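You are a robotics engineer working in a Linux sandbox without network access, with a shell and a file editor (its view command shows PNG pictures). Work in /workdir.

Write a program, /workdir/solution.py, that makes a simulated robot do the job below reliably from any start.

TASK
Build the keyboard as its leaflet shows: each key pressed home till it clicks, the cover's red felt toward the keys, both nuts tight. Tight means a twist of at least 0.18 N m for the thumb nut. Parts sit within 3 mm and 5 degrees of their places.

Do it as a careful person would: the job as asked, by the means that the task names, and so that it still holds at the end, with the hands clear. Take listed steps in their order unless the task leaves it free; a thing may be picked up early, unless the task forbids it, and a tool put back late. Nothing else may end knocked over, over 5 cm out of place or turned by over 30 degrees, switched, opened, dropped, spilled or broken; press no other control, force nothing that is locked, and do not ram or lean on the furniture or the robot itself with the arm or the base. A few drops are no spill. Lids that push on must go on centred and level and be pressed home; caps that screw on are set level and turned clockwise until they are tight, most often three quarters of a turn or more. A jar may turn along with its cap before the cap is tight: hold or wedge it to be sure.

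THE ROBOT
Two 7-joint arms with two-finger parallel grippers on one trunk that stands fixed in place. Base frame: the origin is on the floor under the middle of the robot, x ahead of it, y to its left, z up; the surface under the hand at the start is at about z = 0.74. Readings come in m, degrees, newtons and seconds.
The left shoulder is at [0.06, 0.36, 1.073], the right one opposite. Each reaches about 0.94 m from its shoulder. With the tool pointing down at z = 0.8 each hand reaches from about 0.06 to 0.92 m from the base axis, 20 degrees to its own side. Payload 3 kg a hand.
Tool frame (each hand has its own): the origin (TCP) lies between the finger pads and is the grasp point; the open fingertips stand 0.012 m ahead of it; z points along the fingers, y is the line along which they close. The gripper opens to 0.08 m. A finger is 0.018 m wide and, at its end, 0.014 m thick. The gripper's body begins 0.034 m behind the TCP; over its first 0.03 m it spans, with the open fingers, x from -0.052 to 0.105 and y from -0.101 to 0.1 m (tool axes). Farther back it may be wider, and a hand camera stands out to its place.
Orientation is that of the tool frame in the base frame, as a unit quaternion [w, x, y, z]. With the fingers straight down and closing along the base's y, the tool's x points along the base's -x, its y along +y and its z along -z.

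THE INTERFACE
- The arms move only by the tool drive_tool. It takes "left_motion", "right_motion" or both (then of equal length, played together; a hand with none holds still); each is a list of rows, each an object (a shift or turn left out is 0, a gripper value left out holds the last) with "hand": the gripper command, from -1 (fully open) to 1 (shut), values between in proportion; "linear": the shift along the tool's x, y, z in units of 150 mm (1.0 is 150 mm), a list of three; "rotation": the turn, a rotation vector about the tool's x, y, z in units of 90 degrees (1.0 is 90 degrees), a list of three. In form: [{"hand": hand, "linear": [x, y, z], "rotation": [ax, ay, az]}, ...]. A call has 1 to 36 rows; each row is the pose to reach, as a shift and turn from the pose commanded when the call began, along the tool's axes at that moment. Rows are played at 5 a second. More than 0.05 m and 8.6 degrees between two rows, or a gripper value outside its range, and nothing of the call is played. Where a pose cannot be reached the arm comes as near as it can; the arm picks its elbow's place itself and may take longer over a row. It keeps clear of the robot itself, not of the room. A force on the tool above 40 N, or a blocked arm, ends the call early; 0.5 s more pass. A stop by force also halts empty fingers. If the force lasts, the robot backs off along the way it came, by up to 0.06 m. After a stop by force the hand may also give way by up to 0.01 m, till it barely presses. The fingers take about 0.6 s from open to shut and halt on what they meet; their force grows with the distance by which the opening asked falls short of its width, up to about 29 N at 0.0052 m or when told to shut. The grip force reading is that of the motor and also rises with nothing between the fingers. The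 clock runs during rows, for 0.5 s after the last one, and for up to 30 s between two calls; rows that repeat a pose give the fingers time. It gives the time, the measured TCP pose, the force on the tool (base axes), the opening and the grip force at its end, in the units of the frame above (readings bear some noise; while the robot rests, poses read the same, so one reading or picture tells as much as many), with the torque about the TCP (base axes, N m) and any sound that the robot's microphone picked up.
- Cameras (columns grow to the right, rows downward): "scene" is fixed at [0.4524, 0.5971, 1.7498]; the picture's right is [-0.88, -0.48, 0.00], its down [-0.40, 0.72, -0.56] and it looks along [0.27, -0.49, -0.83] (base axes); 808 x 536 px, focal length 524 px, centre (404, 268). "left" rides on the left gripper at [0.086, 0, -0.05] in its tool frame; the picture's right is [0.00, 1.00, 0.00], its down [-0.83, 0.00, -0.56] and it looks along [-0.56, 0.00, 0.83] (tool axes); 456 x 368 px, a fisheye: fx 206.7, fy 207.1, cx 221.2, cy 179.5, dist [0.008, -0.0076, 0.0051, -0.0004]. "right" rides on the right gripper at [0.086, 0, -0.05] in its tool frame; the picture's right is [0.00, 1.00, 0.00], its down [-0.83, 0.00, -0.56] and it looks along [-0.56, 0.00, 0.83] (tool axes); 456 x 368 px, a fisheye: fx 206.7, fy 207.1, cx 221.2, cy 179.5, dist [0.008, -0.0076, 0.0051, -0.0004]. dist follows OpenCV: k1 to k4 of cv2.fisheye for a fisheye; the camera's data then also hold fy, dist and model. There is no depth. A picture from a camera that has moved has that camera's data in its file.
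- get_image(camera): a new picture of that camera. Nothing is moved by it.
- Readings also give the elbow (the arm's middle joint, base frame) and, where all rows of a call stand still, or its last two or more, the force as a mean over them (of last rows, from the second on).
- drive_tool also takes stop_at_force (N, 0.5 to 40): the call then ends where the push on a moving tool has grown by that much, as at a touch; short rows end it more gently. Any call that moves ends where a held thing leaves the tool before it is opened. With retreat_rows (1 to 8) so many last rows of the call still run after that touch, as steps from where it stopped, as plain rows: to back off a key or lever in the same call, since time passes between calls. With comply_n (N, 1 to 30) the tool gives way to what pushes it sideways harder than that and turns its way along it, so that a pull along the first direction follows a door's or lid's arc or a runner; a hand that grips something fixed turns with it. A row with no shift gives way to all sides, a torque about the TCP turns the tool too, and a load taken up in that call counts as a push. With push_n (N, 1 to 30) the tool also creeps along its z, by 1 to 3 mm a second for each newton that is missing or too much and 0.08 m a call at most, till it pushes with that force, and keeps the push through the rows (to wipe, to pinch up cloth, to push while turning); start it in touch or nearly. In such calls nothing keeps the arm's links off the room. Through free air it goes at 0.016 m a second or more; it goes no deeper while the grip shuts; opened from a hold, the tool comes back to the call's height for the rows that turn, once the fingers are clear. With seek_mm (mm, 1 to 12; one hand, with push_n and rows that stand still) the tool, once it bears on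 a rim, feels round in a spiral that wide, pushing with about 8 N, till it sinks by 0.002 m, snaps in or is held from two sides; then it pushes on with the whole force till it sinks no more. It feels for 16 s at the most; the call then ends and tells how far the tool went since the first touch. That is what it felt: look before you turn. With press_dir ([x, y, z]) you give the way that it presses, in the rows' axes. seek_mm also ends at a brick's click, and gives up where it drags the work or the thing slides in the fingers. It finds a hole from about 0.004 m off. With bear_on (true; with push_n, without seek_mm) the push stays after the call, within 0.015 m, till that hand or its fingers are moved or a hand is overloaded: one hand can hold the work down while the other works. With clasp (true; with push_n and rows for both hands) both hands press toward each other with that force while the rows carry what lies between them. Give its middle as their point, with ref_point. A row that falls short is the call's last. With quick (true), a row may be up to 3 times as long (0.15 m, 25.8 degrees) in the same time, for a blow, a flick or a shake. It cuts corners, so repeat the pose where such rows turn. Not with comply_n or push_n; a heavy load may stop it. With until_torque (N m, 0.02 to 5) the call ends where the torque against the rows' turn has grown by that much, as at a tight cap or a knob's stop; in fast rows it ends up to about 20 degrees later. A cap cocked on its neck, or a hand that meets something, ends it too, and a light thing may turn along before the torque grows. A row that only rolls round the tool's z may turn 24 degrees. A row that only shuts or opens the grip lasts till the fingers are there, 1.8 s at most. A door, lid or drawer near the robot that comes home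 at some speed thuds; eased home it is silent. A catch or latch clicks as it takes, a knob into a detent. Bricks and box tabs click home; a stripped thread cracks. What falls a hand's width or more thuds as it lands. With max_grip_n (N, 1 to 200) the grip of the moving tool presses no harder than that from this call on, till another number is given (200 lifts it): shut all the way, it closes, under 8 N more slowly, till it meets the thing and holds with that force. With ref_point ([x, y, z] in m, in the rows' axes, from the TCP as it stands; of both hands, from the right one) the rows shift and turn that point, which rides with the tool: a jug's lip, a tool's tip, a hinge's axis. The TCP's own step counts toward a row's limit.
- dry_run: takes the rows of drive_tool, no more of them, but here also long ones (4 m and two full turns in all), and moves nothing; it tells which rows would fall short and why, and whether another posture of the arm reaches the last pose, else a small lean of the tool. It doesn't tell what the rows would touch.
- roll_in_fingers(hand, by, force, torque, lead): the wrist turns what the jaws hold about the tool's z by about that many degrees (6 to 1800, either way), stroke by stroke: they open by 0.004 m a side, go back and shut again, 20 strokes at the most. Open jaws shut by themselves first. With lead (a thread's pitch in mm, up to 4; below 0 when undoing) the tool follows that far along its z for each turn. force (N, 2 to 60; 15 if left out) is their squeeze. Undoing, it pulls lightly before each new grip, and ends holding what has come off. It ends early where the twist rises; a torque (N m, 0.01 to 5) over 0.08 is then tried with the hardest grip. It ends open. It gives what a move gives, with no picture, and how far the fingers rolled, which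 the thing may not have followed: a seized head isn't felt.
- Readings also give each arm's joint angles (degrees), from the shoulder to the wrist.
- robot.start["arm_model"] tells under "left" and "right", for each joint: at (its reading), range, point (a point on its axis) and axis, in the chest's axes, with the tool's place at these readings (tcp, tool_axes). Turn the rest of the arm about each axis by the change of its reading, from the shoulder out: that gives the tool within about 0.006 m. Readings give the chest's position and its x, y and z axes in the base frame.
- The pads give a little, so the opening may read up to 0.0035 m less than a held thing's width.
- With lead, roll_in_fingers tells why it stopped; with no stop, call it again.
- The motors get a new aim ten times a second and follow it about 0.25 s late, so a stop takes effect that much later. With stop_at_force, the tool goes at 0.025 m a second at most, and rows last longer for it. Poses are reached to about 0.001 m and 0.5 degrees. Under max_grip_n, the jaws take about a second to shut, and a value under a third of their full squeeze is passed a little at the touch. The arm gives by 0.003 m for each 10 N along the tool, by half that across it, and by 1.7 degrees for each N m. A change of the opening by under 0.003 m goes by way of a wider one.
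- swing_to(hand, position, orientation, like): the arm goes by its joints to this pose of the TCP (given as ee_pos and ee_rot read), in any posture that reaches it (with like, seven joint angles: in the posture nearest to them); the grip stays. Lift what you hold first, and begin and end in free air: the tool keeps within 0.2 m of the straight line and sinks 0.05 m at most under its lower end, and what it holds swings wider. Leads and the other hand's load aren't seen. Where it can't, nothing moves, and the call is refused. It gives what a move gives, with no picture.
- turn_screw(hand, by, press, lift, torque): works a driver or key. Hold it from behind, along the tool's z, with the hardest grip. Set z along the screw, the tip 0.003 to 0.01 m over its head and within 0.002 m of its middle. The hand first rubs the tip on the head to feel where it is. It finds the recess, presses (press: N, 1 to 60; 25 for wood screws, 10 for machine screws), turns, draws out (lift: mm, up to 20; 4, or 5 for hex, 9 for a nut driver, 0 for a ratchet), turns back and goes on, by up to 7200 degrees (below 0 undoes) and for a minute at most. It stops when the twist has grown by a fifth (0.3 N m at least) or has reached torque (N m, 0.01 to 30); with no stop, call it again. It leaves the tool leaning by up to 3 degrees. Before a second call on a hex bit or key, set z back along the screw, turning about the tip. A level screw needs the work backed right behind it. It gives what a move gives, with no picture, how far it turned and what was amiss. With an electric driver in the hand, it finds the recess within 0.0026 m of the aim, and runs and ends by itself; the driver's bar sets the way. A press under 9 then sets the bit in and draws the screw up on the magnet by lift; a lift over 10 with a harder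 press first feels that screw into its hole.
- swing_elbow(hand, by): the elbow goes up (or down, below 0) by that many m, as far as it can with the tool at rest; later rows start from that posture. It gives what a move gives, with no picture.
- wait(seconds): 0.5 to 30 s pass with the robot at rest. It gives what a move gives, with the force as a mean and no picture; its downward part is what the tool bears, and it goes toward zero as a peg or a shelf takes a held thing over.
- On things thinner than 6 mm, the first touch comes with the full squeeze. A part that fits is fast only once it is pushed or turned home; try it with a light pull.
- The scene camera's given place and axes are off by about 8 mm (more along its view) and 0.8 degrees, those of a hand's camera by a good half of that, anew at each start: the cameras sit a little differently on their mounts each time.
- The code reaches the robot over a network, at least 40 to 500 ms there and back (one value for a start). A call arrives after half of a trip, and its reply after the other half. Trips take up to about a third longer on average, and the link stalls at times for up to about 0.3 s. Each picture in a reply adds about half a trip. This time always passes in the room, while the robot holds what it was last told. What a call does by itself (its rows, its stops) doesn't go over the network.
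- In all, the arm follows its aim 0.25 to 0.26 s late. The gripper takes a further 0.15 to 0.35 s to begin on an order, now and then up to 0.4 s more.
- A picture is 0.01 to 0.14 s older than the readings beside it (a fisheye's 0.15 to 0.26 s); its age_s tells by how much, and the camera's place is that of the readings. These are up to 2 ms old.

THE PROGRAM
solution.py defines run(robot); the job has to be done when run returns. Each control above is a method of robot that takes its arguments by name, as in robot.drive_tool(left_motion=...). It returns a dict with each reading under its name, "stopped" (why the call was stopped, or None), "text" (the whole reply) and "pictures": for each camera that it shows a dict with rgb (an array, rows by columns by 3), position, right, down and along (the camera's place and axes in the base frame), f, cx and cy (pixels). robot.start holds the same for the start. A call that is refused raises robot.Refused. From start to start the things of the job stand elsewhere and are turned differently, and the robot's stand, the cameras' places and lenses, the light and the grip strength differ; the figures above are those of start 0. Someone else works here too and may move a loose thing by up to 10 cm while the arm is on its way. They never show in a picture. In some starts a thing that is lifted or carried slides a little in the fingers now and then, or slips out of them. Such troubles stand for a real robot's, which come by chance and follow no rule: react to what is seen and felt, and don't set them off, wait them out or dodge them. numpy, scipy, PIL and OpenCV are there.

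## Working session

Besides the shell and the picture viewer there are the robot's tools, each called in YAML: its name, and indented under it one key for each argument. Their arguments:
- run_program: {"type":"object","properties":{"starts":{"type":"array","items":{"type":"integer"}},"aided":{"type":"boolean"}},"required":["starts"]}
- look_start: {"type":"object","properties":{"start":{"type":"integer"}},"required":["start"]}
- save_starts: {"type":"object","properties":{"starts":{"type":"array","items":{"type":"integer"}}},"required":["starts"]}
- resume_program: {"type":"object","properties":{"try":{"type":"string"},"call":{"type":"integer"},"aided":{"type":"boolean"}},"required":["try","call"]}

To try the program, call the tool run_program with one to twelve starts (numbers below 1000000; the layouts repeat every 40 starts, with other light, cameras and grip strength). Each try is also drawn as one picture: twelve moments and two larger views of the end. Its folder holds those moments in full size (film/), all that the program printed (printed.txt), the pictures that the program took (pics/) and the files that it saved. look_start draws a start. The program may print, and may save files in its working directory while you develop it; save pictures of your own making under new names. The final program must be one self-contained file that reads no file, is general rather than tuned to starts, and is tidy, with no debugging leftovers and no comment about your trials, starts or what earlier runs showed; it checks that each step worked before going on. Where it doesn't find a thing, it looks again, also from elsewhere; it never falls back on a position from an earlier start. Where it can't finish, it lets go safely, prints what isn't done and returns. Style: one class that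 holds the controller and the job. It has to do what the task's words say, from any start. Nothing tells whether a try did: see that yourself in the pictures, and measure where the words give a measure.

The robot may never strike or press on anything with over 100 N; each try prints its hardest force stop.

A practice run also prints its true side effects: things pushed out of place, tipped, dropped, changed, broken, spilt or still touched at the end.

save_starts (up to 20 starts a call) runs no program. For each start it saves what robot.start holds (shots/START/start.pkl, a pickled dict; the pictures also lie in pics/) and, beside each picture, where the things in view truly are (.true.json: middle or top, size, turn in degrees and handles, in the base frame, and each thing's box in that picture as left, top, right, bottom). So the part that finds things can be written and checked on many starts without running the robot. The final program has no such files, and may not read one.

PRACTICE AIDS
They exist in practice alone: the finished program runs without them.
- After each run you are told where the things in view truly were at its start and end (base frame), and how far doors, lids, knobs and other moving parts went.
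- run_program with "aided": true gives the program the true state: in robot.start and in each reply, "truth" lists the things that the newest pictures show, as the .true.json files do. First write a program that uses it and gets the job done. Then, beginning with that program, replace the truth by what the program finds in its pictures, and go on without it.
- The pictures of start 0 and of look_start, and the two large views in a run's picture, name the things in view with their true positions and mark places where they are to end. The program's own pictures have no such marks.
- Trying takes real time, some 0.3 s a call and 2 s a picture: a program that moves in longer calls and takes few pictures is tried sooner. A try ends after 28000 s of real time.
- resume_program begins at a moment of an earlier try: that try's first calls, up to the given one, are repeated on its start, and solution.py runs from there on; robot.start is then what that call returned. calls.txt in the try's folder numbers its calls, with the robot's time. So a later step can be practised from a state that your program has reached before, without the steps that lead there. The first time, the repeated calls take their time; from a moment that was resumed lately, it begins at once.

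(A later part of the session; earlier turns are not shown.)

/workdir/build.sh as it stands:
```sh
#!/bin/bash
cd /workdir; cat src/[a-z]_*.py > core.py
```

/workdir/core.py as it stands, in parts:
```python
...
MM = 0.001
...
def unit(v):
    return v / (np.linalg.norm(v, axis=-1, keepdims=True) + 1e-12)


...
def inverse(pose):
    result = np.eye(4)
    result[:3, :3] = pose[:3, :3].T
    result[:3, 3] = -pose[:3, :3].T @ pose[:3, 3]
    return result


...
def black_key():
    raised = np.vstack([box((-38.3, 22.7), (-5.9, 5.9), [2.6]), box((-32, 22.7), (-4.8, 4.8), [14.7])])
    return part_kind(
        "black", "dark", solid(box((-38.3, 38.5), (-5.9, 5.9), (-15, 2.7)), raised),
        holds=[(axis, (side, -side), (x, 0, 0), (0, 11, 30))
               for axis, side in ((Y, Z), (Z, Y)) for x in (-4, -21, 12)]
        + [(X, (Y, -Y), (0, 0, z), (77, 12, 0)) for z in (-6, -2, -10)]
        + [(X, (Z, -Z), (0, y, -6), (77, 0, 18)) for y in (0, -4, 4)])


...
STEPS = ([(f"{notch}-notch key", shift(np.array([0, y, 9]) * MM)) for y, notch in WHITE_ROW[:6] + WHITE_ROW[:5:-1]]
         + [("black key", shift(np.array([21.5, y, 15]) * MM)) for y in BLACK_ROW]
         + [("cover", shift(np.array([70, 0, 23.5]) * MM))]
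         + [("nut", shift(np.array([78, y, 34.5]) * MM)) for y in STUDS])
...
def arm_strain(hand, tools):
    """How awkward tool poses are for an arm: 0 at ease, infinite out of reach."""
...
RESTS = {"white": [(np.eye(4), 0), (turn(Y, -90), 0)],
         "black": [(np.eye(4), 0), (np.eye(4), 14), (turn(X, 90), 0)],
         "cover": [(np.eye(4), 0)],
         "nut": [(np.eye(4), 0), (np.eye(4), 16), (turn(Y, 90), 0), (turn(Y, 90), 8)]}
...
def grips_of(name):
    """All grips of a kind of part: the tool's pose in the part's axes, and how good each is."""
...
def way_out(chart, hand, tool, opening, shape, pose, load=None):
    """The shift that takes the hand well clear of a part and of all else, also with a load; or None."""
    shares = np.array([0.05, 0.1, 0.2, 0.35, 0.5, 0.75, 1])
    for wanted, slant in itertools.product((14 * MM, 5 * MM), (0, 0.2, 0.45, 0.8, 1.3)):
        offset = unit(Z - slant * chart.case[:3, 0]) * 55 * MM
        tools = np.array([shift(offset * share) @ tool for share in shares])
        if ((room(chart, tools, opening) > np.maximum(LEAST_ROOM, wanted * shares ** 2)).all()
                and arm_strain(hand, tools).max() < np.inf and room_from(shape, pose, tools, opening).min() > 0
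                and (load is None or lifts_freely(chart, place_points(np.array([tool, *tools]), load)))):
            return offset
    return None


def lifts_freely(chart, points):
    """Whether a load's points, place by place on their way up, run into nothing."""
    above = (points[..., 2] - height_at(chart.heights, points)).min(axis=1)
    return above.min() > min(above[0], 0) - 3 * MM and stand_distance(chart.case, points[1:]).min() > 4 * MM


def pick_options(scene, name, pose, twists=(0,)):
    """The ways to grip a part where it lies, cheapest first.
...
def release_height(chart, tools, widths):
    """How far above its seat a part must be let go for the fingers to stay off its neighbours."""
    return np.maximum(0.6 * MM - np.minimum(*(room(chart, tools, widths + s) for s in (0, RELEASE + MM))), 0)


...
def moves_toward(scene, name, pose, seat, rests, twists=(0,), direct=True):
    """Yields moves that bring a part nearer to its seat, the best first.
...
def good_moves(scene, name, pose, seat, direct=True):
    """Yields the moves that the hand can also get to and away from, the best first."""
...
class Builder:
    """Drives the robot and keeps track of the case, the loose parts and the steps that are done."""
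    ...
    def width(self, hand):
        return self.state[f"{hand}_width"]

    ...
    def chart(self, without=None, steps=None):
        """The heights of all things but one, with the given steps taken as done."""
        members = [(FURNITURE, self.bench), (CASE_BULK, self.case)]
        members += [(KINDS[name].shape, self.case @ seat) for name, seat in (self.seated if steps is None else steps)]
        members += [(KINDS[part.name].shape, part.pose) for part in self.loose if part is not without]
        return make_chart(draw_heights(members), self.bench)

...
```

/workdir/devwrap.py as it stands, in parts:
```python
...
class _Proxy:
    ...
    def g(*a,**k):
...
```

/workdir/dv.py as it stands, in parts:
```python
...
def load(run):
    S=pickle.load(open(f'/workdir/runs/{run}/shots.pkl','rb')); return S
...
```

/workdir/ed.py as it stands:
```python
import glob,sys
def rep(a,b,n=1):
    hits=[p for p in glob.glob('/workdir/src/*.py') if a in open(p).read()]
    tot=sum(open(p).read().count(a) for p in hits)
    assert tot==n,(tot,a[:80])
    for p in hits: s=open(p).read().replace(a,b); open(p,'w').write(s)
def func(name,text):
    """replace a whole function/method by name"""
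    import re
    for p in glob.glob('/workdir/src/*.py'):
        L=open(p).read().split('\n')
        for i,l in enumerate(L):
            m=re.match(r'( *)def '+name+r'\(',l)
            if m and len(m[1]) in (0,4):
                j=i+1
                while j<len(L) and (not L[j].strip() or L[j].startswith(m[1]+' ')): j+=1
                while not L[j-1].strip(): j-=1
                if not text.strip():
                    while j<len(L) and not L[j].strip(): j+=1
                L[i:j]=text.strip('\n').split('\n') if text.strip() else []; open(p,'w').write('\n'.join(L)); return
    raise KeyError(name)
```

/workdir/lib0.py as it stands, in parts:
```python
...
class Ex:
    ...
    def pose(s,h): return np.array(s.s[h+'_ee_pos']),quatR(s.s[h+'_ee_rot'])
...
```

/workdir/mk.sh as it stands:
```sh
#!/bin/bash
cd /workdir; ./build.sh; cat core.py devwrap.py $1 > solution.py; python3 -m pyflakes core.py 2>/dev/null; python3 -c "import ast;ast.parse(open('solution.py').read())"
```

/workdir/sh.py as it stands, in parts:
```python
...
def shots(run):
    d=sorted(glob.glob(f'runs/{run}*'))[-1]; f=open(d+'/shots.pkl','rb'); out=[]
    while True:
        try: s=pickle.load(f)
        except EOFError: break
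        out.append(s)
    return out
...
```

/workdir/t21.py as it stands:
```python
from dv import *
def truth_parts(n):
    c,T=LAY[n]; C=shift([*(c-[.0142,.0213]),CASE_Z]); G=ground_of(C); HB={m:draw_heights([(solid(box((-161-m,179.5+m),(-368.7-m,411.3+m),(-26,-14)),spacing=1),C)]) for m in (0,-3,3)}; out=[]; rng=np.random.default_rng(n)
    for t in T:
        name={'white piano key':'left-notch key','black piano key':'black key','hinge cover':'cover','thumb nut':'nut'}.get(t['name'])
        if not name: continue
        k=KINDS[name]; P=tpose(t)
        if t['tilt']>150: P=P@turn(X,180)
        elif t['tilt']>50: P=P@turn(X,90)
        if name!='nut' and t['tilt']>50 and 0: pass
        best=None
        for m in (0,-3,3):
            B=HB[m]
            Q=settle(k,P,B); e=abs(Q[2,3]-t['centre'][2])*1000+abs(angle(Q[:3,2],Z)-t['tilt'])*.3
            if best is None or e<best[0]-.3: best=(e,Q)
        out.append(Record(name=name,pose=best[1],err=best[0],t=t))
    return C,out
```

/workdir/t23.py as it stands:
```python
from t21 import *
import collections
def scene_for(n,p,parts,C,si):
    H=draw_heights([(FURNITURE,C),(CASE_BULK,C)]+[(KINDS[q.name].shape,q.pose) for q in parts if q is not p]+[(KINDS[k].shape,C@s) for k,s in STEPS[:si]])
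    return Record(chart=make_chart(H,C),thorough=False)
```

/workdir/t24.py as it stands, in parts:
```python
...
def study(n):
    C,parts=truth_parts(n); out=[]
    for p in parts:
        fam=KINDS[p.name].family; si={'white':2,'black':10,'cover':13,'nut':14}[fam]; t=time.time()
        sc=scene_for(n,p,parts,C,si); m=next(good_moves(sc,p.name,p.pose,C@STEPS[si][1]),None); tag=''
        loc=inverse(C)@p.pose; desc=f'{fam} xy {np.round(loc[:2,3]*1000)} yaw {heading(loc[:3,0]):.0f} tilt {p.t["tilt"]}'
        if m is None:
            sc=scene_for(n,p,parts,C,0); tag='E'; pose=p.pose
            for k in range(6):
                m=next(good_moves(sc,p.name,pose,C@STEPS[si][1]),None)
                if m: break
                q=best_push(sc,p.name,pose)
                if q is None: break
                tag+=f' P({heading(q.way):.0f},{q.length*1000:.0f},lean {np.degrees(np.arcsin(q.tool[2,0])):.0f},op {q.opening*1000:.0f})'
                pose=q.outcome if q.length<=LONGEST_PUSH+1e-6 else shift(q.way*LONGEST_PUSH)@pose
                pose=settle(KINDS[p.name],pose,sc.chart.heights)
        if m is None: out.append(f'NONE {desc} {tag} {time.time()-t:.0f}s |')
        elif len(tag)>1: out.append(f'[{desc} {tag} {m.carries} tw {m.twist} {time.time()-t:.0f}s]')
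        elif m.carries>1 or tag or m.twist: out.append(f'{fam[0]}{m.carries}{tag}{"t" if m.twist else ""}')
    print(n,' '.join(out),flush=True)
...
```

```bash
cd /workdir && export OMP_NUM_THREADS=1 OPENBLAS_NUM_THREADS=1 && (timeout 1700 python3 t24.py $(seq 0 39) > o2.txt 2>&1 &) ; sleep 570; cat o1.txt; cat o2.txt | cut -c1-260; tail -1 mock/5/log.txt | cut -c1-100
```

```text
0 [white xy [145.  17.] yaw -80 tilt 0 E P(-80,55,lean -24,op 0) P(-170,45,lean 43,op 80) P(-109,200,lean -24,op 80) P(-109,140,lean -24,op 0) 2 tw 0 9s] b2 n2E
1 w2 w3 [white xy [132.  -8.] yaw -101 tilt 0 E P(79,30,lean -8,op 0) P(-11,18,lean -16,op 0) P(-24,18,lean 43,op 80) P(-37,18,lean -24,op 0) P(-37,18,lean -8,op 0) 2 tw -45 22s]
2 w2 w2 w3t [white xy [149.  67.] yaw -122 tilt 0 E P(-32,18,lean -24,op 0) P(-32,18,lean -24,op 80) 2 tw -60 6s] [black xy [ 127. -389.] yaw -1 tilt 90 E P(179,90,lean 43,op 80) 2 tw 0 2s]
3 b2 b2
4 b2 b3 n3
5 c2 [white xy [134.  98.] yaw 87 tilt 0 E P(177,30,lean -24,op 80) P(108,55,lean -16,op 0) 2 tw 0 4s] w3
6 w2t w2 [black xy [167.  93.] yaw -97 tilt 0 E P(-97,90,lean -24,op 80) P(-97,30,lean -24,op 80) 2 tw 0 1s] b2
7 [white xy [176. 362.] yaw -90 tilt 0 E P(90,30,lean 43,op 0) P(-180,45,lean 48,op 80) 2 tw -60 3s] [nut xy [ 171. -250.] yaw 141 tilt 0 E P(-90,18,lean -31,op 0) 2 tw 0 3s]
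8 w3 w2 b2Et b2
9 w2t b2
10 w2t NONE black xy [169.  36.] yaw 83 tilt 0 E 2s | [black xy [170. -90.] yaw -86 tilt 0 E P(-86,55,lean -24,op 80) 2 tw 0 1s]
11 w2t w3 b2t b2t
12 w3 w2 [white xy [142.  77.] yaw 88 tilt 0 E P(178,30,lean 38,op 0) P(109,90,lean -24,op 0) P(109,30,lean -16,op 0) 2 tw 0 4s] b2t b2 b2
13 w2t w2 b2t NONE black xy [ 176. -376.] yaw -73 tilt 17 E 2s | b2 b2 [nut xy [-100. -381.] yaw -49 tilt 90 E P(-90,18,lean -0,op 0) 2 tw 0 3s]
14 [cover xy [-156. -380.] yaw -162 tilt 6 E P(-72,18,lean 8,op 0) 2 tw 0 2s] w2 w2 b2
15 NONE white xy [152.  86.] yaw 67 tilt 0 E P(157,30,lean -24,op 0) P(-44,18,lean -24,op 0) P(136,18,lean -24,op 0) P(-58,18,lean -24,op 0) P(122,18,lean -24,op 80) P(-58,18,lean -24,op 0) 11s | w2 w2
16 w2 b2
17 NONE white xy [136. 145.] yaw -95 tilt 0 E P(-5,18,lean -16,op 0) P(-18,18,lean -24,op 0) P(-31,18,lean 48,op 0) P(-45,18,lean -0,op 80) P(148,18,lean -24,op 0) P(-45,18,lean -0,op 80) 17s | w2
18 w2t w3 b2 b2t
19 w2 b2t b2
20 w2 [white xy [149. 121.] yaw 59 tilt 0 E P(149,18,lean -24,op 0) P(-44,18,lean 8,op 80) P(-44,18,lean 24,op 80) 2 tw -45 5s]
21 w2Et b3
22 w2 w3 w2t w2t b2t b2t b2t
23 [white xy [172. 218.] yaw -83 tilt 0 E P(-173,45,lean 48,op 80) 2 tw 45 1s] [white xy [124.  40.] yaw 90 tilt 0 E P(90,200,lean -8,op 0) P(-0,30,lean -8,op 80) P(-21,18,lean -24,op 0) P(-33,18,lean -8,op 0) 2 tw -45 22s]
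24 w2t w2
25 c2 NONE white xy [161.  93.] yaw 83 tilt 0 E P(-7,18,lean -24,op 0) P(-174,45,lean 43,op 80) P(-144,18,lean -16,op 0) 10s |
26 [white xy [158.  59.] yaw -92 tilt 0 E P(178,45,lean 43,op 80) P(28,18,lean -8,op 0) 2 tw 45 3s] b2
27 w3 NONE black xy [173.  36.] yaw 67 tilt 0 E 3s |
28 w3 w3 b2t [nut xy [170. -35.] yaw -77 tilt 0 E P(-90,45,lean -24,op 80) P(-90,45,lean -24,op 80) 2 tw 0 7s] [nut xy [-168. -254.] yaw -121 tilt 59 E P(-90,18,lean 8,op 0) 2 tw 0 3s]
29 c2 w2 b2t n2 n2
30 w3 w2t NONE white xy [147.  77.] yaw -94 tilt 0 E P(-4,30,lean -24,op 80) P(155,18,lean -24,op 0) 6s | [black xy [ 142. -399.] yaw 179 tilt 104 E P(89,18,lean -8,op 0) P(-20,30,lean -0,op 80) P(-110,45,lean 48,op 80) 3 tw 0 5s] b2
31 w3 w2 b2 [black xy [158. -13.] yaw 97 tilt 0 E P(97,30,lean -24,op 80) P(97,30,lean 31,op 80) 2 tw 0 2s]
32 
33 b2 b3
34 b2t
35 w3 NONE black xy [ 159. -389.] yaw -167 tilt 90 E 7s |
36 w2 w2
37 [white xy [135.  13.] yaw 80 tilt 0 E P(-10,18,lean -16,op 0) P(-23,18,lean -8,op 0) 2 tw -45 9s] b2t
38 [white xy [139. -57.] yaw -91 tilt 0 E P(179,30,lean -24,op 0) P(-112,55,lean -24,op 0) 2 tw 0 6s] b2
  853.2 #822  inspect = None <black key [ 679.7 -141.7  767.1    0.     0.1  150. ] sc 0.91 b 0.61 i
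```

```bash
cd /workdir && export OMP_NUM_THREADS=1 OPENBLAS_NUM_THREADS=1 && python3 - <<'E'
from ed import *
rep('''    for wanted, slant in itertools.product((14 * MM, 5 * MM), (0, 0.2, 0.45, 0.8, 1.3)):
        offset = unit(Z - slant * chart.case[:3, 0]) * 55 * MM''','''    for length, wanted, slant in itertools.product((55 * MM, 44 * MM), (14 * MM, 5 * MM), (0, 0.2, 0.45, 0.8)):
        offset = unit(Z - slant * chart.case[:3, 0]) * length''')
rep("points[1:]).min() > 4 * MM","points[1:]).min() > 2 * MM")
E
./build.sh; timeout 560 python3 t24.py 1 5 12 14 15 17 20 27 37 25 30 13 10 35 | cut -c1-260; cat o1.txt;  tail -1 mock/5/log.txt | cut -c1-100
```

```text
1 w2 w3 w2t
5 c2 w2t w3
12 w3 w2 w2t b2t b2 b2
14 [cover xy [-156. -380.] yaw -162 tilt 6 E P(-72,18,lean 8,op 0) 2 tw 0 4s] w2 w2 b2
15 w2t w2 w2
17 w2t w2
20 w2 w2t
27 w3 b2t
37 w2t b2t
25 c2 [white xy [161.  93.] yaw 83 tilt 0 E P(-7,18,lean -24,op 0) P(-174,45,lean 43,op 80) 2 tw 45 6s]
30 w3 w2t w2t [black xy [ 142. -399.] yaw 179 tilt 104 E P(89,18,lean -8,op 0) P(-20,30,lean -0,op 80) P(-110,45,lean 48,op 80) 3 tw 0 8s] b2
13 w2t w2 b2t NONE black xy [ 176. -376.] yaw -73 tilt 17 E 2s | b2 b2 [nut xy [-100. -381.] yaw -49 tilt 90 E P(-90,18,lean -0,op 0) 2 tw 0 3s]
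10 w2t NONE black xy [169.  36.] yaw 83 tilt 0 E 1s | [black xy [170. -90.] yaw -86 tilt 0 E P(-86,55,lean -24,op 80) 2 tw 0 1s]
35 w3 NONE black xy [ 159. -389.] yaw -167 tilt 90 E 6s |
Stopped: gave up on the black key. Not done: black key, black key, black key, black key, cover, nut, nut.
  954.4 #916 END rss 285 cpu 651 seated 9
```

```bash
cd /workdir && grep -vE "^ *[0-9.]+ #[0-9]+ +(\.|picture|found)" mock/5/log.txt | sed -E 's/ +/ /g' | tail -12 | cut -c1-220
```

```text
 916.7 #881 inspect <black key [ 683.1 -143.7 767.1 0. 0.1 150. ] sc 0.93 b 0.63 in 0.99 ar 0.00 riv | d [-91.9 45.3 0.1] yaw -32 tilt 0/0>
 922.0 #890 inspect = None <black key [ 679.7 -141.7 767.1 0. 0. 149.9] sc 0.91 b 0.61 in 0.99 ar 0.00 riv | d [ 82.7 -65.7 0.1] yaw 104 tilt 0/0> cpu 3
 922.0 #890 nudge <black key [ 679.7 -141.7 767.1 0. 0. 149.9] sc 0.91 b 0.61 in 0.99 ar 0.00 riv | d [ 82.7 -65.7 0.1] yaw 104 tilt 0/0>
 922.0 #890 best_push = <push right [ 635.7 -116.3 773.2] yaw -30 lean 0 op 0 way -30 len 0.03> 
 924.7 #893 confirm = [-0.3 -0.4 0.2 -0. 0. 0. ] 
 934.0 #898 inspect <black key [ 705.6 -156.7 767.1 0. 0. 149.9] sc 0.91 b 0.61 in 0.99 ar 0.00 riv | d [-69.4 32.3 0.1] yaw -32 tilt 0/0>
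 939.1 #907 inspect = None <black key [ 709.1 -158.7 767.1 -0. 0. 150. ] sc 0.92 b 0.62 in 0.99 ar 0.00 riv | d [-65.9 30.3 0.1] yaw -32 tilt 0/0> cpu 4
 939.1 #907 nudge <black key [ 709.1 -158.7 767.1 -0. 0. 150. ] sc 0.92 b 0.62 in 0.99 ar 0.00 riv | d [-65.9 30.3 0.1] yaw -32 tilt 0/0>
 939.1 #907 best_push = <push right [ 752.8 -184. 776.7] yaw -30 lean 0 op 0 way 150 len 0.03> 
 941.8 #910 confirm = [-0.2 -0.4 0.2 -0. 0. 0. ] 
 951.1 #915 SETBACK in do_step: gave up on the black key
 954.4 #916 END rss 285 cpu 651 seated 9
```

```bash
cd /workdir && export OMP_NUM_THREADS=1 OPENBLAS_NUM_THREADS=1 && cat > t32.py <<'E'
from core import *
import pickle
np.set_printoptions(precision=1,suppress=True,linewidth=200)
f=open('mock/5/shots.pkl','rb')
while True:
    s=pickle.load(f)
    if s['n']>=905: break
b=Builder.__new__(Builder); b.case=s['case']; b.bench=s['bench']; b.seated=STEPS[:s['seated']]; b.loose=s['loose']
print(s['seated'],b.case[:3,3]*1000,(inverse(b.bench)@b.case)[:3,3]*1000,[(p.name,(p.pose[:3,3]*1000).round()) for p in b.loose])
p=min(b.loose,key=lambda p:np.linalg.norm(p.pose[:2,3]-[.708,-.158])); sc=Record(chart=b.chart(p),thorough=True)
o=pick_options(sc,p.name,p.pose); g=grips_of(p.name); print(len(o),sum(g.final[x.index] for x in o))
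seat=b.case@STEPS[9][1]; i=np.flatnonzero(g.final); tools=seat@g.pose[i]
print(release_height(sc.chart,tools,g.width[i])*1000); print(arm_strain('left',tools),arm_strain('right',tools))
print(len(list(moves_toward(sc,p.name,p.pose,seat,RESTS['black']))),len(list(good_moves(sc,p.name,p.pose,seat))))
E
python3 t32.py; grep -vE "^ *[0-9.]+ #[0-9]+ +(\.|picture|found)" mock/5/log.txt | sed -E 's/ +/ /g' | grep -A9 "do_step black" | cut -c1-200
```

```text
9 [659.8  78.7 766. ] [ 0.   0.1 -0. ] [('cover', array([ 495., -122.,  756.])), ('black key', array([ 560., -238.,  767.])), ('black key', array([ 675., -336.,  755.])), ('nut', array([ 681., -209.,  758.])), ('nut', array([792.,  23., 758.])), ('black key', array([ 706., -157.,  767.])), ('black key', array([ 620., -241.,  767.]))]
405 73
[16.3 16.3 16.3 16.3 16.3 16.3 16.3 16.3 16.3 16.3 16.3 16.3 16.3 16.3 16.3 16.3 16.3 16.3 16.3 16.3 16.3 16.3 16.3 16.3 16.3 16.3 16.3 16.3 16.3 16.3 16.3 16.3 16.3 16.3 16.3 16.3 16.3 16.3 16.3
 16.3 16.3 16.3 16.3 16.3 16.3 16.3 16.3 16.3 16.3 16.3 16.3 16.3 16.3 16.3]
[0.  0.  0.  0.  0.3 0.  0.8 0.2 1.2 0.3 0.3 0.3 0.5 0.3 1.  0.3 1.4 0.6 0.  0.  0.  0.  0.3 0.  0.8 0.  1.3 0.3 0.3 0.3 0.6 0.3 1.1 0.3 1.5 0.3 0.  0.  0.  0.  0.2 0.  0.7 0.7 1.2 0.3 0.3 0.3 0.4
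 0.3 0.9 0.3 1.4 1. ] [1.1 inf 0.5 inf 0.5 inf 0.5 inf 0.6 1.1 0.5 inf 0.5 inf 0.5 inf 0.6 inf 0.7 1.4 0.5 inf 0.5 inf 0.5 inf 0.7 0.7 0.5 1.4 0.5 inf 0.5 inf 0.7 inf 1.5 inf 0.9 inf 0.5 inf 0.5 inf 0.6 1.5 0.9 inf 0.5
 inf 0.5 inf 0.6 inf]
0 0
 557.7 #540 do_step black key [21.5 70.5 15. 0. 0. 0. ]
 557.7 #540 inspect <black key [596.9 -76. 767. 0. -0. 46. ] sc 0.88 b 0.58 in 0.98 ar 0.00 riv | d [-0.1 -0. 0. ] yaw -0 tilt 0/0>
 573.7 #552 inspect = None <black key [597. -76. 767. 0. -0. 46.1] sc 0.92 b 0.62 in 0.99 ar 0.00 riv | d [-0. -0. -0.] yaw 0 tilt 0/0> cpu 3
 573.7 #553 choose_move = <move left [594.2 -78.9 778.4] yaw -134 lean 0 op 27 tw 0 n 1 cost 1.4 -> [677.3 149.2 792.4] yaw -180 lean 0> 
 573.7 #553 pick <black key [597. -76. 767. 0. -0. 46.1] sc 0.92 b 0.62 in 0.99 ar 0.00 riv | d [-0. -0. -0.] yaw 0 tilt 0/0> <move left [594.2 -78.9 778.4] yaw -134 lean 0 op 27 tw 0 n 1 cost 1.4 -> 
 576.4 #556 confirm = [ 0. 0.2 0. 0. -0. -0. ] 
 583.0 #562 fit_held 0.86 [ 0.1 -0. -0. 0. -0. 0. ] | d [ 0.1 0.1 55. ] yaw 0 tilt 0/0
 583.0 #562 lower_in [21.5 70.5 15. 0. 0. 0. ]
 585.3 #565 fit_held 0.83 [ 0. 0. -0. 0. -0. 0.] | d [ 84.2 225.2 41. ] yaw -46 tilt 0/0
 585.3 #565 sight_seat = None [ 0. 0.1 -0. 0. -0. -0. ] 
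--
 600.5 #573 do_step black key [21.5 47. 15. 0. 0. 0. ]
 600.5 #573 inspect <black key [ 679.8 -141.3 767. 0. 0. 150. ] sc 0.00 b 0.00 in 0.80 ar 0.00 riv | d [ 82.8 -65.3 -0. ] yaw 104 tilt 0/0>
 612.4 #584 inspect = None <black key [ 679.9 -141.3 767.1 0. 0. 150. ] sc 0.91 b 0.62 in 0.99 ar 0.00 riv | d [ 82.9 -65.3 0.1] yaw 104 tilt 0/0> cpu 4
 612.4 #584 nudge <black key [ 679.9 -141.3 767.1 0. 0. 150. ] sc 0.91 b 0.62 in 0.99 ar 0.00 riv | d [ 82.9 -65.3 0.1] yaw 104 tilt 0/0>
 612.4 #584 best_push = <push right [ 636. -115.9 773.2] yaw -30 lean 0 op 0 way -30 len 0.03> 
 615.1 #587 confirm = [-0.2 -0.3 0.2 -0. 0. 0. ] 
 624.4 #592 inspect <black key [ 705.9 -156.4 767.1 0. 0. 150. ] sc 0.91 b 0.62 in 0.99 ar 0.00 riv | d [-69.1 32.6 0.1] yaw -32 tilt 0/0>
 629.5 #601 inspect = None <black key [ 709.2 -158.4 767.1 0. 0.1 150.1] sc 0.92 b 0.62 in 0.99 ar 0.00 riv | d [-65.8 30.6 0.1] yaw -32 tilt 0/0> cpu 3
 629.5 #601 nudge <black key [ 709.2 -158.4 767.1 0. 0.1 150.1] sc 0.92 b 0.62 in 0.99 ar 0.00 riv | d [-65.8 30.6 0.1] yaw -32 tilt 0/0>
 629.5 #601 best_push = <push right [ 753. -183.6 776.8] yaw -30 lean 0 op 0 way 150 len 0.03> 
```

```bash
cd /workdir && diff src_bak1/h_plan.py src/h_plan.py | cut -c1-170 | head -40; grep -n "DEPTHS =\|final = (" -A1 src_bak1/h_plan.py runs/01[56]*/solution.py 2>/dev/null | cut -c1-220; ls runs/015_start5 | head -20; W=150 ./lg 015_start5 0 99999 | grep -A14 "do_step black key \[21.5 47" | cut -c1-190
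```

```text
7c7
< LEAST_ROOM, RELEASE = 1.2 * MM, 7 * MM
---
> LEAST_ROOM, RELEASE, HOME = 1.2 * MM, 7 * MM, 1.4 * MM
52c52
<     return [pose, pose @ turn(Z, 180)] if name == "no-notch key" else [pose]
---
>     return [pose]
55,56c55,56
< def way_out(chart, hand, tool, opening, shape, pose):
<     """The shift that takes the hand well clear of a part and of all else, or None."""
---
> def way_out(chart, hand, tool, opening, shape, pose, load=None):
>     """The shift that takes the hand well clear of a part and of all else, also with a load; or None."""
58,59c58,59
<     for wanted, slant in itertools.product((14 * MM, 5 * MM), (0, 0.2, 0.45, 0.8)):
<         offset = unit(Z - slant * chart.case[:3, 0]) * 55 * MM
---
>     for length, wanted, slant in itertools.product((55 * MM, 44 * MM), (14 * MM, 5 * MM), (0, 0.2, 0.45, 0.8)):
>         offset = unit(Z - slant * chart.case[:3, 0]) * length
62c62,63
<                 and arm_strain(hand, tools).max() < np.inf and room_from(shape, pose, tools, opening).min() > 0):
---
>                 and arm_strain(hand, tools).max() < np.inf and room_from(shape, pose, tools, opening).min() > 0
>                 and (load is None or lifts_freely(chart, place_points(np.array([tool, *tools]), load)))):
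66a68,73
> def lifts_freely(chart, points):
>     """Whether a load's points, place by place on their way up, run into nothing."""
>     above = (points[..., 2] - height_at(chart.heights, points)).min(axis=1)
>     return above.min() > min(above[0], 0) - 3 * MM and stand_distance(chart.case, points[1:]).min() > 2 * MM
> 
> 
215c222,223
<             move.lift = way_out(scene.chart, move.hand, move.tool, move.opening, KINDS[name].shape, move.part)
---
>             load = carry(inverse(grips_of(name).pose[move.index]), KINDS[name].shape.points)
>             move.lift = way_out(scene.chart, move.hand, move.tool, move.opening, KINDS[name].shape, move.part, load)
src_bak1/h_plan.py:6:DEPTHS = {"white": (4.2, 5.5, 10, 14), "black": (5.5, 10, 16), "cover": (8,), "nut": (6.5, 9.5)}
src_bak1/h_plan.py-7-LEAST_ROOM, RELEASE = 1.2 * MM, 7 * MM
--
src_bak1/h_plan.py:37:            final = (side[2] > 0.9 and abs(pitch) < 35 and width < 0.07 and (lever < 26 * MM or name == "cover")
src_bak1/h_plan.py-38-                     and (depth > 14 or kind.family != "black"))
--
runs/015_start3/solution.py:960:DEPTHS = {"white": (4.2, 5.5, 10), "black": (5.5, 10), "cover": (8,), "nut": (6.5, 9.5)}
runs/015_start3/solution.py-961-LEAST_ROOM, RELEASE = 1.2 * MM, 7 * MM
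--
runs/015_start5/solution.py:960:DEPTHS = {"white": (4.2, 5.5, 10), "black": (5.5, 10), "cover": (8,), "nut": (6.5, 9.5)}
runs/015_start5/solution.py-961-LEAST_ROOM, RELEASE = 1.2 * MM, 7 * MM
--
runs/016_start3/solution.py:960:DEPTHS = {"white": (4.2, 5.5, 10, 14), "black": (5.5, 10, 16), "cover": (8,), "nut": (6.5, 9.5)}
runs/016_start3/solution.py-961-LEAST_ROOM, RELEASE = 1.2 * MM, 7 * MM
--
runs/016_start3/solution.py:991:            final = (side[2] > 0.9 and abs(pitch) < 35 and width < 0.07 and (lever < 26 * MM or name == "cover")
runs/016_start3/solution.py-992-                     and (depth > 14 or kind.family != "black"))
calls.txt
film
film.png
log.txt
pics
printed.txt
shots.pkl
solution.py
 767.4 #504 do_step black key [21.5 47 15 0 0 0]
 767.4 #504 inspect <black key [774.2 -189.7 766.9 0 0 -177.7] sc 0.78 b 0.55 in 0.90 ar 0.13 riv | d [-0.8 -0.7 -0.1] yaw 0 tilt 0/0>
 780.1 #513 inspect = None <black key [775.2 -185.7 758 -90 -2.1 2.2] sc 0.53 b 0.32 in 0.77 ar 0.08 riv | d [0.2 3.3 -9] yaw -179 tilt 90/0> cpu 2
 780.1 #514 choose_move = <move right [773.7 -186.2 769.2] yaw -42 lean 31 op 80 tw 45 n 2 cost 10.3 -> [678.6 -131.6 770.9] yaw 90 lean 45> 
 780.1 #514 pick <black key [775.2 -185.7 758 -90 -2.1 2.2] sc 0.53 b 0.32 in 0.77 ar 0.08 riv | d [0.2 3.3 -9] yaw -179 tilt 90/0> <move right [773.7
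 788.6 #517 confirm = [-1.5 -1.5 0.5 0 0 0.1] 
 798.0 #522 SETBACK in pick: the fingers did not get the black key squarely
 798.0 #522 recover the fingers did not get the black key squarely
 798.0 #522 look_for_missing 
 798.0 #522 inspect <black key [774.5 -185.8 758.1 -90 -2.2 2.3] sc 0.53 b 0.32 in 0.77 ar 0.08 riv | d [-0.5 3.2 -8.9] yaw -179 tilt 90/0>
 805.4 #529 SETBACK in inspect: the black key is no longer where it was
 805.4 #529 recover the black key is no longer where it was
 805.4 #529 look_for_missing 
 808.2 #532 inspect <black key [770.1 -186.5 767 0 0 138.6] sc 0.64 b 0.53 in 0.58 ar 0.23 riv | d [-1.9 -1.5 0] yaw 1 tilt 0/0>
 813.1 #538 inspect = None <black key [770.9 -187 766.8 0 -0.1 137.8] sc 0.81 b 0.62 in 0.85 ar 0.20 riv | d [-1.1 -2 -0.2] yaw -0 tilt 0/0> cpu 2
```

```bash
cd /workdir && for r in 015_start3 015_start5 016_start3; do echo == $r; W=400 ./lg $r 0 99999 | awk '/do_step black/{f=1} /do_step cover/{f=0} f' | grep -E "do_step|SETBACK|fit_held|press =|lower_in =|HEARD" | sed -E 's/^ *[0-9.]+ //; s/\. [lr] .*HEARD/HEARD/; s/STOP.*//; s/fit_held/fh/; s/SETBACK in//; s/do_step black key/STEP/' | cut -c1-100 | head -42; done
```

```text
== 015_start3
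#345 STEP [21.5 70.5 15 0 0 0]
#365 fh SLID 0.63 [-0.1 -3.6 -0.5 3.1 -0.2 -0.1] | d [2.7 1.4 -0.6] yaw 0 tilt 3/0
#369 fh 0.51 [0 1.2 -0.3 0 0 0] | d [-1.7 1.4 -1.2] yaw 0 tilt 0/3
#389 fh SLID 0.84 [-0.4 0 -0.8 -0.1 0.6 -0.1] | d [0.5 0.3 -0.5] yaw 0 tilt 1/2
#392 fh SLID 0.52 [1.7 -0.7 0.9 0.1 -1.4 -1.3] | d [0.8 -0.3 -0.4] yaw -1 tilt 1/2
#396 fh SLID 0.72 [3.7 0.2 1.9 0 -1 0.2] | d [5.2 -0.1 1.3] yaw -1 tilt 1/2
#400 fh SLID 0.72 [-4.5 -0.3 -1.3 0.1 0.3 -0.3] | d [0 -1 0.9] yaw -1 tilt 0/2
#404 fh SLID 0.73 [0.7 -0.2 -0.4 0 0.8 -0.2] | d [0.6 -1.1 -0.3] yaw -1 tilt 1/2
#408 fh SLID 0.73 [1.3 0.3 1.4 0.2 -6.1 0.4] | d [2.9 -0.9 1.6] yaw -1 tilt 6/1
#412 fh SLID 0.75 [-3 -0.4 -2.3 -0.1 7.2 -0.3] | d [-0.9 -1 -1] yaw -1 tilt 7/7
#415  lower_in: the black key does not go into its place
#420 fh SLID 0.66 [-1.7 0.8 0 0 0.1 1.3] | d [2.2 -0.3 -1.3] yaw -1 tilt 0/1
#445 fh SLID 0.67 [0.6 -0.1 -0.5 -0.1 1.6 0.2] | d [-0.9 -0.1 -0.7] yaw 1 tilt 2/1
#449 fh SLID 0.64 [2 0 -1.7 -0.1 -1.9 0] | d [2.9 0.5 -1.9] yaw 0 tilt 2/2
#453 fh 0.68 [-0.4 0.1 0 0 0 -0.1] | d [2.2 0.3 -2.7] yaw 0 tilt 0/1
#456 fh 0.66 [-0.2 0 0 0 0 -0.1] | d [2.2 0 -2.8] yaw 0 tilt 0/0
#460 fh 0.67 [-0.2 0 0 0 0 -0.1] | d [2 -0.1 -2.7] yaw 0 tilt 0/1
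#463 fh 0.69 [0 0 0 0 0 -0.1] | d [2.5 0.3 -2.2] yaw 0 tilt 0/0
#467 fh SLID 0.71 [-0.7 0 -0.3 -0.1 -0.3 -0.1] | d [1.5 0.3 -3] yaw 0 tilt 1/0
#469  lower_in: the black key does not go into its place
#473 fh SLID 0.77 [0.7 -0.1 0.7 -0.1 -2 0.1] | d [2.5 1.5 -2.1] yaw -0 tilt 2/1
#494 fh SLID 0.58 [0.6 0 -0.3 0.1 -1.2 -0.1] | d [1.1 -0.1 -0.5] yaw 0 tilt 1/3
#498 fh 0.57 [-0.5 -0.1 0 0 0 0.1] | d [0.3 -0.1 -0.7] yaw 1 tilt 0/2
#501 fh 0.52 [-0.2 0 0 0 0 0] | d [1.2 0.2 -0.1] yaw -0 tilt 0/3
#511  l 11 sf [681.3 98.6 808] yaw 0 lean 0 F [-0.4, -0.5, 0.2] M 0.01 w 0.0 HEARD snap 
#512 press = -0.0003 
#512 STEP [21.5 47 15 0 0 0]
#529 fh 0.83 [-1.2 0.2 0 0 0 0.3] | d [1.7 0.6 -0.8] yaw 0 tilt 0/2
#533 fh SLID 0.41 [1 -0.4 0.3 0 -0.6 -0.7] | d [1 -0.8 -0.2] yaw -1 tilt 1/2
#537 fh SLID 0.70 [0.4 0 0.9 0 0.2 -0.2] | d [1.4 -0.8 0.9] yaw -1 tilt 0/2
#541 fh SLID 0.62 [0.2 -0.2 -0.6 0.1 -0.3 -0.2] | d [1.6 -0.6 0.9] yaw -1 tilt 0/2
#544 fh SLID 0.69 [-0.6 -0.2 -0.4 0.1 0.3 -0.1] | d [0.6 -0.9 -0.3] yaw -1 tilt 1/2
#547 fh SLID 0.65 [-1.4 -0.3 -1.3 0.1 1 -0.3] | d [-1.2 -1.4 -1.5] yaw -2 tilt 1/1
#551 fh 0.72 [0 -0.1 0 0 0 0] | d [-0.6 -0.9 -1.2] yaw -2 tilt 0/1
#553  lower_in: the black key does not go into its place
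#558 fh SLID 0.79 [-1.4 0.9 0.3 -0.1 0 1.4] | d [2 -0.1 -0.7] yaw -0 tilt 0/1
#581 fh SLID 0.63 [0.2 0.1 1.8 0.1 -4.3 -0.2] | d [-0.2 0 1.9] yaw -0 tilt 4/1
#585 fh SLID 0.55 [0.4 0.2 -2.3 0 4.6 -0.3] | d [0.2 -0.1 -0.3] yaw 0 tilt 5/5
#587 fh 0.57 [-0.1 0.1 0 0 0 -0.1] | d [0.5 0.1 -0.6] yaw -1 tilt 0/1
#590 fh 0.52 [0.1 0 0 0 0 0] | d [0 0.2 -0.5] yaw -0 tilt 0/1
#593 fh SLID 0.57 [5 -0.2 -2 0 -0.8 0.5] | d [5 -0.6 -1.8] yaw -0 tilt 1/1
#597 fh SLID 0.57 [1.1 -0.1 0.1 0 -5 0.2] | d [6.1 -0.1 -2.8] yaw 0 tilt 5/1
== 015_start5
#472 STEP [21.5 70.5 15 0 0 0]
#490 fh 0.83 [1.3 0.1 0 0 0 0.1] | d [-0.5 0.1 0.4] yaw -0 tilt 0/0
#494 fh SLID 0.82 [1.2 0.1 -0.8 0 0.4 0.1] | d [-0.3 0.2 -0.8] yaw 1 tilt 0/0
#503  l 11 sf [680.9 150 808.2] yaw 180 lean 0 F [-0.6, 0.3, 1.0] M 0.0 w 0.2 HEARD snap 
#504 press = -0.0002 
#504 STEP [21.5 47 15 0 0 0]
#522  pick: the fingers did not get the black key squarely
#529  inspect: the black key is no longer where it was
#547 fh SLID 0.73 [-1.5 0.4 -0.8 -0.1 0.3 0.6] | d [1.4 -2 -1.2] yaw -0 tilt 0/2
#549 fh 0.81 [0.1 -0.1 0 0 0 -0.2] | d [1.6 -1.6 -0.8] yaw -0 tilt 0/2
#569 fh SLID 0.28 [0.8 0.3 -0.3 0.1 -0.9 -0.6] | d [-1.7 -0.4 -1.2] yaw -0 tilt 1/3
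#572 fh SLID 0.35 [-11.8 -0.8 0.7 0.4 -6.4 1] | d [-10.9 0 0.2] yaw 1 tilt 6/3
#574 fh SLID 0.67 [3.9 -0.3 -1.6 0.1 -6.7 0.3] | d [-6.4 0.2 -0.4] yaw 1 tilt 7/8
#582 fh SLID 0.61 [6.8 0.4 1.4 -0.1 5.9 -0.8] | d [-1.4 -0.4 0.7] yaw 0 tilt 5/7
#590  r 11 sf [678.5 125.6 808] yaw -0 lean 0 F [-0.3, -1.7, 1.1] M 0.02 w 0.0 HEARD snap 
#591 press = -0.0004 
#591 STEP [21.5 0 15 0 0 0]
#607 fh SLID 0.74 [0.6 -0.5 -0.1 0.1 1.2 -0.8] | d [-1 -0.4 -0.4] yaw -1 tilt 1/1
#611 fh SLID 0.64 [-0.5 -0.6 0.5 0.1 -4.9 -0.9] | d [0.5 -1.2 -0.1] yaw -2 tilt 5/2
#613 fh SLID 0.78 [-1.5 -0.2 -0.7 0 3.1 0] | d [-0.9 -1 -0.3] yaw -2 tilt 3/4
#617 fh SLID 0.79 [0.7 0 1 0.1 -0.3 0.3] | d [-0.2 -0.9 0.5] yaw -2 tilt 1/1
#621 fh SLID 0.84 [-1.2 -0.1 -1.2 0.1 0.7 0.2] | d [-1 -1.8 -1.1] yaw -2 tilt 1/1
#625 fh 0.84 [0.2 -0.1 0 0 0 -0.1] | d [-1.2 -1.1 -0.9] yaw -1 tilt 0/1
#635  r 11 sf [678.1 76.7 808] yaw -180 lean 0 F [-0.2, -0.5, -0.4] M -0.02 w 0.0 HEARD snap 
#636 press = 0.0003 
#636 STEP [21.5 -23.5 15 0 0 0]
#652 fh SLID 0.78 [0.7 -0.3 0.2 -0.1 -1.1 0.6] | d [-0.7 -0.6 -0.1] yaw 0 tilt 1/1
#656 fh 0.65 [-0.1 -0.1 0 0 0 0.1] | d [-0.2 -0.3 0.3] yaw 1 tilt 0/2
#660 fh SLID 0.75 [0.2 -0.2 -1.3 -0.1 1.2 0.3] | d [0 -0.6 -1.3] yaw 1 tilt 1/2
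#663 fh 0.77 [0.4 0.1 0 0 0 -0.3] | d [-0.3 -0.9 -0.8] yaw 0 tilt 0/1
#666 fh 0.71 [0.3 0.1 0 0 0 -0.1] | d [-0.5 -0.1 -1.5] yaw 1 tilt 0/1
#669 fh 0.77 [0.2 0.1 0 0 0 -0.1] | d [-0.3 -0.2 -0.9] yaw 1 tilt 0/1
#672 fh 0.76 [0.3 0 0 0 0 -0.1] | d [0.3 -0.1 -1.4] yaw 1 tilt 0/1
#674  lower_in: the black key does not go into its place
#678 fh SLID 0.20 [-0.5 0.3 2 -0.1 -2.8 -0.3] | d [0 -0.2 1.3] yaw 0 tilt 3/0
#698 fh SLID 0.84 [0.9 0 0.1 -0.2 0.9 -0.4] | d [-0.5 0.2 0.1] yaw -1 tilt 1/1
#702 fh 0.79 [0.3 0.2 0 0 0 0.1] | d [0.1 0.5 0.5] yaw -0 tilt 0/1
#711  l 11 sf [680.7 55.1 808.1] yaw -180 lean 0 F [0.3, -0.2, 0.7] M -0.02 w 0.2 HEARD snap 
#712 press = 0.0002 
#712 STEP [21.5 -47 15 0 0 0]
#729 fh 0.56 [0.7 -0.1 0.1 0 0 0.1] | d [-0.7 0.6 0.2] yaw -0 tilt 0/0
#733 fh SLID 0.66 [1.6 -0.2 -1.3 0 0.1 0.3] | d [0.2 -0.6 -1.1] yaw 1 tilt 0/0
== 016_start3
```

```bash
cd /workdir && export OMP_NUM_THREADS=1 OPENBLAS_NUM_THREADS=1 && python3 - <<'E'
from ed import *
rep('''for x in (-4, -21, 12)]
''','''for x in (-4, -21, 12)]
        + [(Y, (Z,), (x, 0, -6.15), (0, 11.8, 17.7)) for x in (33.5, 35.5)]
''')
rep('"black": (5.5, 10, 16)','"black": (5, 10, 16)')
rep('''            final = (side[2] > 0.9 and abs(pitch) < 35 and width < 0.07 and (lever < 26 * MM or name == "cover")
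                     and (depth > 14 or kind.family != "black"))''','''            # A black key lies square in the fingers only where they reach below its tapered top.
            square = {"white": lever < 26 * MM, "black": place[2] + size[2] / 2 < depth * MM}.get(kind.family, True)
            final = square and side[2] > 0.9 and abs(pitch) < 35 and width < 0.07''')
E
./mk.sh x.py; sed -i "s/'black':10,/'black':11,/" t24.py; (timeout 1700 python3 mock.py 5 0.0 > o1.txt 2>&1 &); python3 t32.py | cut -c1-250; timeout 500 python3 t24.py 0 2 3 4 6 8 9 10 11 12 13 18 19 21 22 27| cut -c1-260
```

```text
9 [659.8  78.7 766. ] [ 0.   0.1 -0. ] [('cover', array([ 495., -122.,  756.])), ('black key', array([ 560., -238.,  767.])), ('black key', array([ 675., -336.,  755.])), ('nut', array([ 681., -209.,  758.])), ('nut', array([792.,  23., 758.])), ('bl
631 241
[16.3 16.3 16.3 16.3 16.3 16.3 16.3 16.3 16.3 16.3 16.3 16.3 16.3 16.3 16.3 16.3 16.3 16.3 16.3 16.3 16.3 16.3 16.3 16.3 16.3 16.3 16.3 16.3 16.3 16.3 16.3 16.3 16.3 16.3 16.3 16.3 16.3 16.3 16.3
 16.3 16.3 16.3 16.3 16.3 16.3 16.3 16.3 16.3 16.3 16.3 16.3 16.3 16.3 16.3  5.9 10.9 16.9  6.7 11.7 17.7  5.9 10.9 16.9 12.6 17.6 23.6  5.9 10.9 16.9 11.2 15.3 21.3  5.9 10.9 16.9  9.5 13.3 20.5
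  5.9 10.9 16.9  5.9 10.9 16.9  5.9 10.9 16.9  6.7 11.7 17.7  5.9 10.9 16.9 12.6 17.6 23.6  5.9 10.9 16.9 11.2 15.3 21.3  5.9 10.9 16.9  9.5 13.3 20.5  5.9 10.9 16.9  5.7 10.7 16.7  5.9 10.9 16.9
  5.7 10.7 16.7  5.9 10.9 16.9 10.3 10.7 16.7  5.9 10.9 16.9  8.3 10.9 16.9  5.9 10.9 16.9  5.9 10.9 16.9  5.9 10.9 16.9  5.7 10.7 16.7  5.9 10.9 16.9  5.7 10.7 16.7  5.9 10.9 16.9 10.3 10.7 16.7
  5.9 10.9 16.9  8.3 10.9 16.9]
[0.  0.  0.  0.  0.3 0.  0.8 0.2 1.2 0.3 0.3 0.3 0.5 0.3 1.  0.3 1.4 0.6 0.  0.  0.  0.  0.3 0.  0.8 0.  1.3 0.3 0.3 0.3 0.6 0.3 1.1 0.3 1.5 0.3 0.  0.  0.  0.  0.2 0.  0.7 0.7 1.2 0.3 0.3 0.3 0.4
 0.3 0.9 0.3 1.4 1.  0.  0.  0.  0.  0.  0.  0.  0.  0.  0.  0.  0.  0.1 0.1 0.1 0.5 0.5 0.5 0.6 0.6 0.6 inf inf inf 1.  1.1 1.1 0.3 0.3 0.3 0.3 0.3 0.3 0.3 0.3 0.3 0.3 0.4 0.4 0.3 0.3 0.3 0.8 0.9
 0.9 0.8 0.9 0.9 1.3 1.3 1.3 inf inf inf 0.  0.  0.  0.  0.  0.  0.  0.  0.  0.  0.  0.  0.1 0.1 0.1 0.5 0.6 0.6 0.6 0.6 0.6 inf inf inf 1.  1.1 1.1 0.3 0.3 0.3 0.3 0.3 0.3 0.3 0.3 0.3 0.3 0.4 0.4
 0.3 0.3 0.3 0.8 0.9 0.9 0.9 0.9 0.9 1.3 1.3 1.3 inf inf inf] [1.1 inf 0.5 inf 0.5 inf 0.5 inf 0.6 1.1 0.5 inf 0.5 inf 0.5 inf 0.6 inf 0.7 1.4 0.5 inf 0.5 inf 0.5 inf 0.7 0.7 0.5 1.4 0.5 inf 0.5 inf 0.7 inf 1.5 inf 0.9 inf 0.5 inf 0.5 inf 0.6 1.5 0.9
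 inf 0.5 inf 0.6 inf inf inf inf inf inf inf 1.3 1.4 1.4 inf inf inf 0.8 0.8 0.9 inf inf inf 0.5 0.5 0.5 inf inf inf 0.5 0.5 0.5 inf inf inf 1.3 1.4 1.4 inf inf inf 0.8 0.8 0.9 inf inf inf 0.5 0.5
 0.5 inf inf inf 0.5 0.5 0.5 inf inf inf inf inf inf inf inf inf 1.4 1.4 1.4 inf inf inf 0.9 0.9 0.9 inf inf inf 0.5 0.5 0.5 inf inf inf 0.5 0.5 0.5 inf inf inf 1.4 1.4 1.4 inf inf inf 0.9 0.9 0.9
 inf inf inf 0.5 0.5 0.5 inf inf inf 0.5 0.5 0.5 inf inf inf]
14 20
0 [white xy [145.  17.] yaw -80 tilt 0 E P(-80,55,lean -24,op 0) P(-170,45,lean 43,op 80) 2 tw -60 8s] b2 [nut xy [ 170. -117.] yaw 35 tilt 0 E P(-180,55,lean 48,op 80) 1 tw 0 6s]
2 w2 w2 w3t w2t [black xy [ 127. -389.] yaw -1 tilt 90 E P(179,90,lean 43,op 80) 2 tw 0 1s]
3 b2 b2
4 b2 b3 n3
6 w2t w2 [black xy [167.  93.] yaw -97 tilt 0 E P(-97,90,lean -24,op 80) P(-97,30,lean -24,op 80) 2 tw 0 1s] b2
8 w3 w2 b2Et b2
9 w2t b2 b2
10 w2t NONE black xy [169.  36.] yaw 83 tilt 0 E 2s | [black xy [170. -90.] yaw -86 tilt 0 E P(-86,55,lean -24,op 80) 2 tw 0 1s]
11 w2t w3 b2t b2t
12 w3 w2 w2t b2t b2 b2
13 w2t w2 b2t NONE black xy [ 176. -376.] yaw -73 tilt 17 E 2s | b2 [nut xy [-100. -381.] yaw -49 tilt 90 E P(-90,18,lean -0,op 0) 2 tw 0 2s]
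18 w2t w3 b2 b2t
19 w2 b2t b2
21 w2Et b3
22 w2 w3 w2t w2t b2 b2 b2 b2t
27 w3 b2t
```

```bash
cd /workdir && export OMP_NUM_THREADS=1 OPENBLAS_NUM_THREADS=1 && (timeout 1200 python3 mock.py 8 0.0 > o2.txt 2>&1 &); sleep 560; cat o1.txt o2.txt; tail -1 mock/5/log.txt | cut -c1-100;  grep -vE "^ *[0-9.]+ #[0-9]+ +(\.|picture|found)" mock/8/log.txt | sed -E 's/ +/ /g' | grep -A12 INJECT | cut -c1-190 | head -30
```

```text
Setback: the both-notch key left the fingers
Setback: a both-notch key is missing
Setback: the fingers did not get the both-notch key squarely
Setback: no way to get at the left-notch key
Setback: no way to get at the left-notch key
Setback: no way to get at the left-notch key
Setback: no way to get at the left-notch key
Setback: no way to get at the left-notch key
Setback: no way to get at the left-notch key
Setback: no way to get at the left-notch key
Setback: no way to get at the left-notch key
Setback: no way to get at the left-notch key
Setback: no way to get at the left-notch key
Setback: no way to get at the left-notch key
Setback: no way to get at the left-notch key
Setback: no way to get at the left-notch key
Setback: no way to get at the left-notch key
Setback: no way to get at the left-notch key
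Setback: no way to get at the left-notch key
Setback: no way to get at the left-notch key
Setback: no way to get at the left-notch key
Setback: no way to get at the left-notch key
Setback: no way to get at the left-notch key
Stopped: gave up on the left-notch key. Not done: left-notch key, right-notch key, both-notch key, both-notch key, no-notch key, left-notch key, black key, black key, black key, black key, black key, cover, nut, nut.
 1518.5 #1752     picture
 149.0 #165 INJECT
 150.8 #167 recover the both-notch key left the fingers
 150.8 #167 look_for_missing 
 157.8 #180 search_case 
 172.5 #197 survey 
 206.3 #247 recover a both-notch key is missing
 206.3 #247 look_for_missing 
 206.3 #247 search_case 
 226.5 #265 find_perched = <both-notch key [799.4 223.8 761.3 0.9 0.2 -6.7] PERCHED sc 0.74 b 0.52 in 0.74 ar 0.03 riv | d [-0.6 -3.2 0.3] yaw -4 tilt 1/0> cpu 26
 226.5 #265 inspect <both-notch key [799.4 223.8 761.3 0.9 0.2 -6.7] PERCHED sc 0.74 b 0.52 in 0.74 ar 0.03 riv | d [-0.6 -3.2 0.3] yaw -4 tilt 1/0>
 244.5 #283 find_perched = <both-notch key [799.9 226.9 761.1 -0.5 0.1 -3. ] PERCHED sc 0.79 b 0.56 in 0.98 ar 0.21 riv | d [-0.1 -0.1 0.1] yaw 0 tilt 0/0> cpu 22
 244.5 #283 inspect = None <both-notch key [799.9 226.9 761.1 -0.5 0.1 -3. ] PERCHED sc 0.79 b 0.56 in 0.98 ar 0.21 riv | d [-0.1 -0.1 0.1] yaw 0 tilt 0/0> cpu 33
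 244.5 #284 choose_move = <move left [796. 227.3 777. ] yaw -3 lean 0 op 26 tw 0 n 1 cost 1.4 -> [705.8 87.5 790.9] yaw 0 lean 0> 
```

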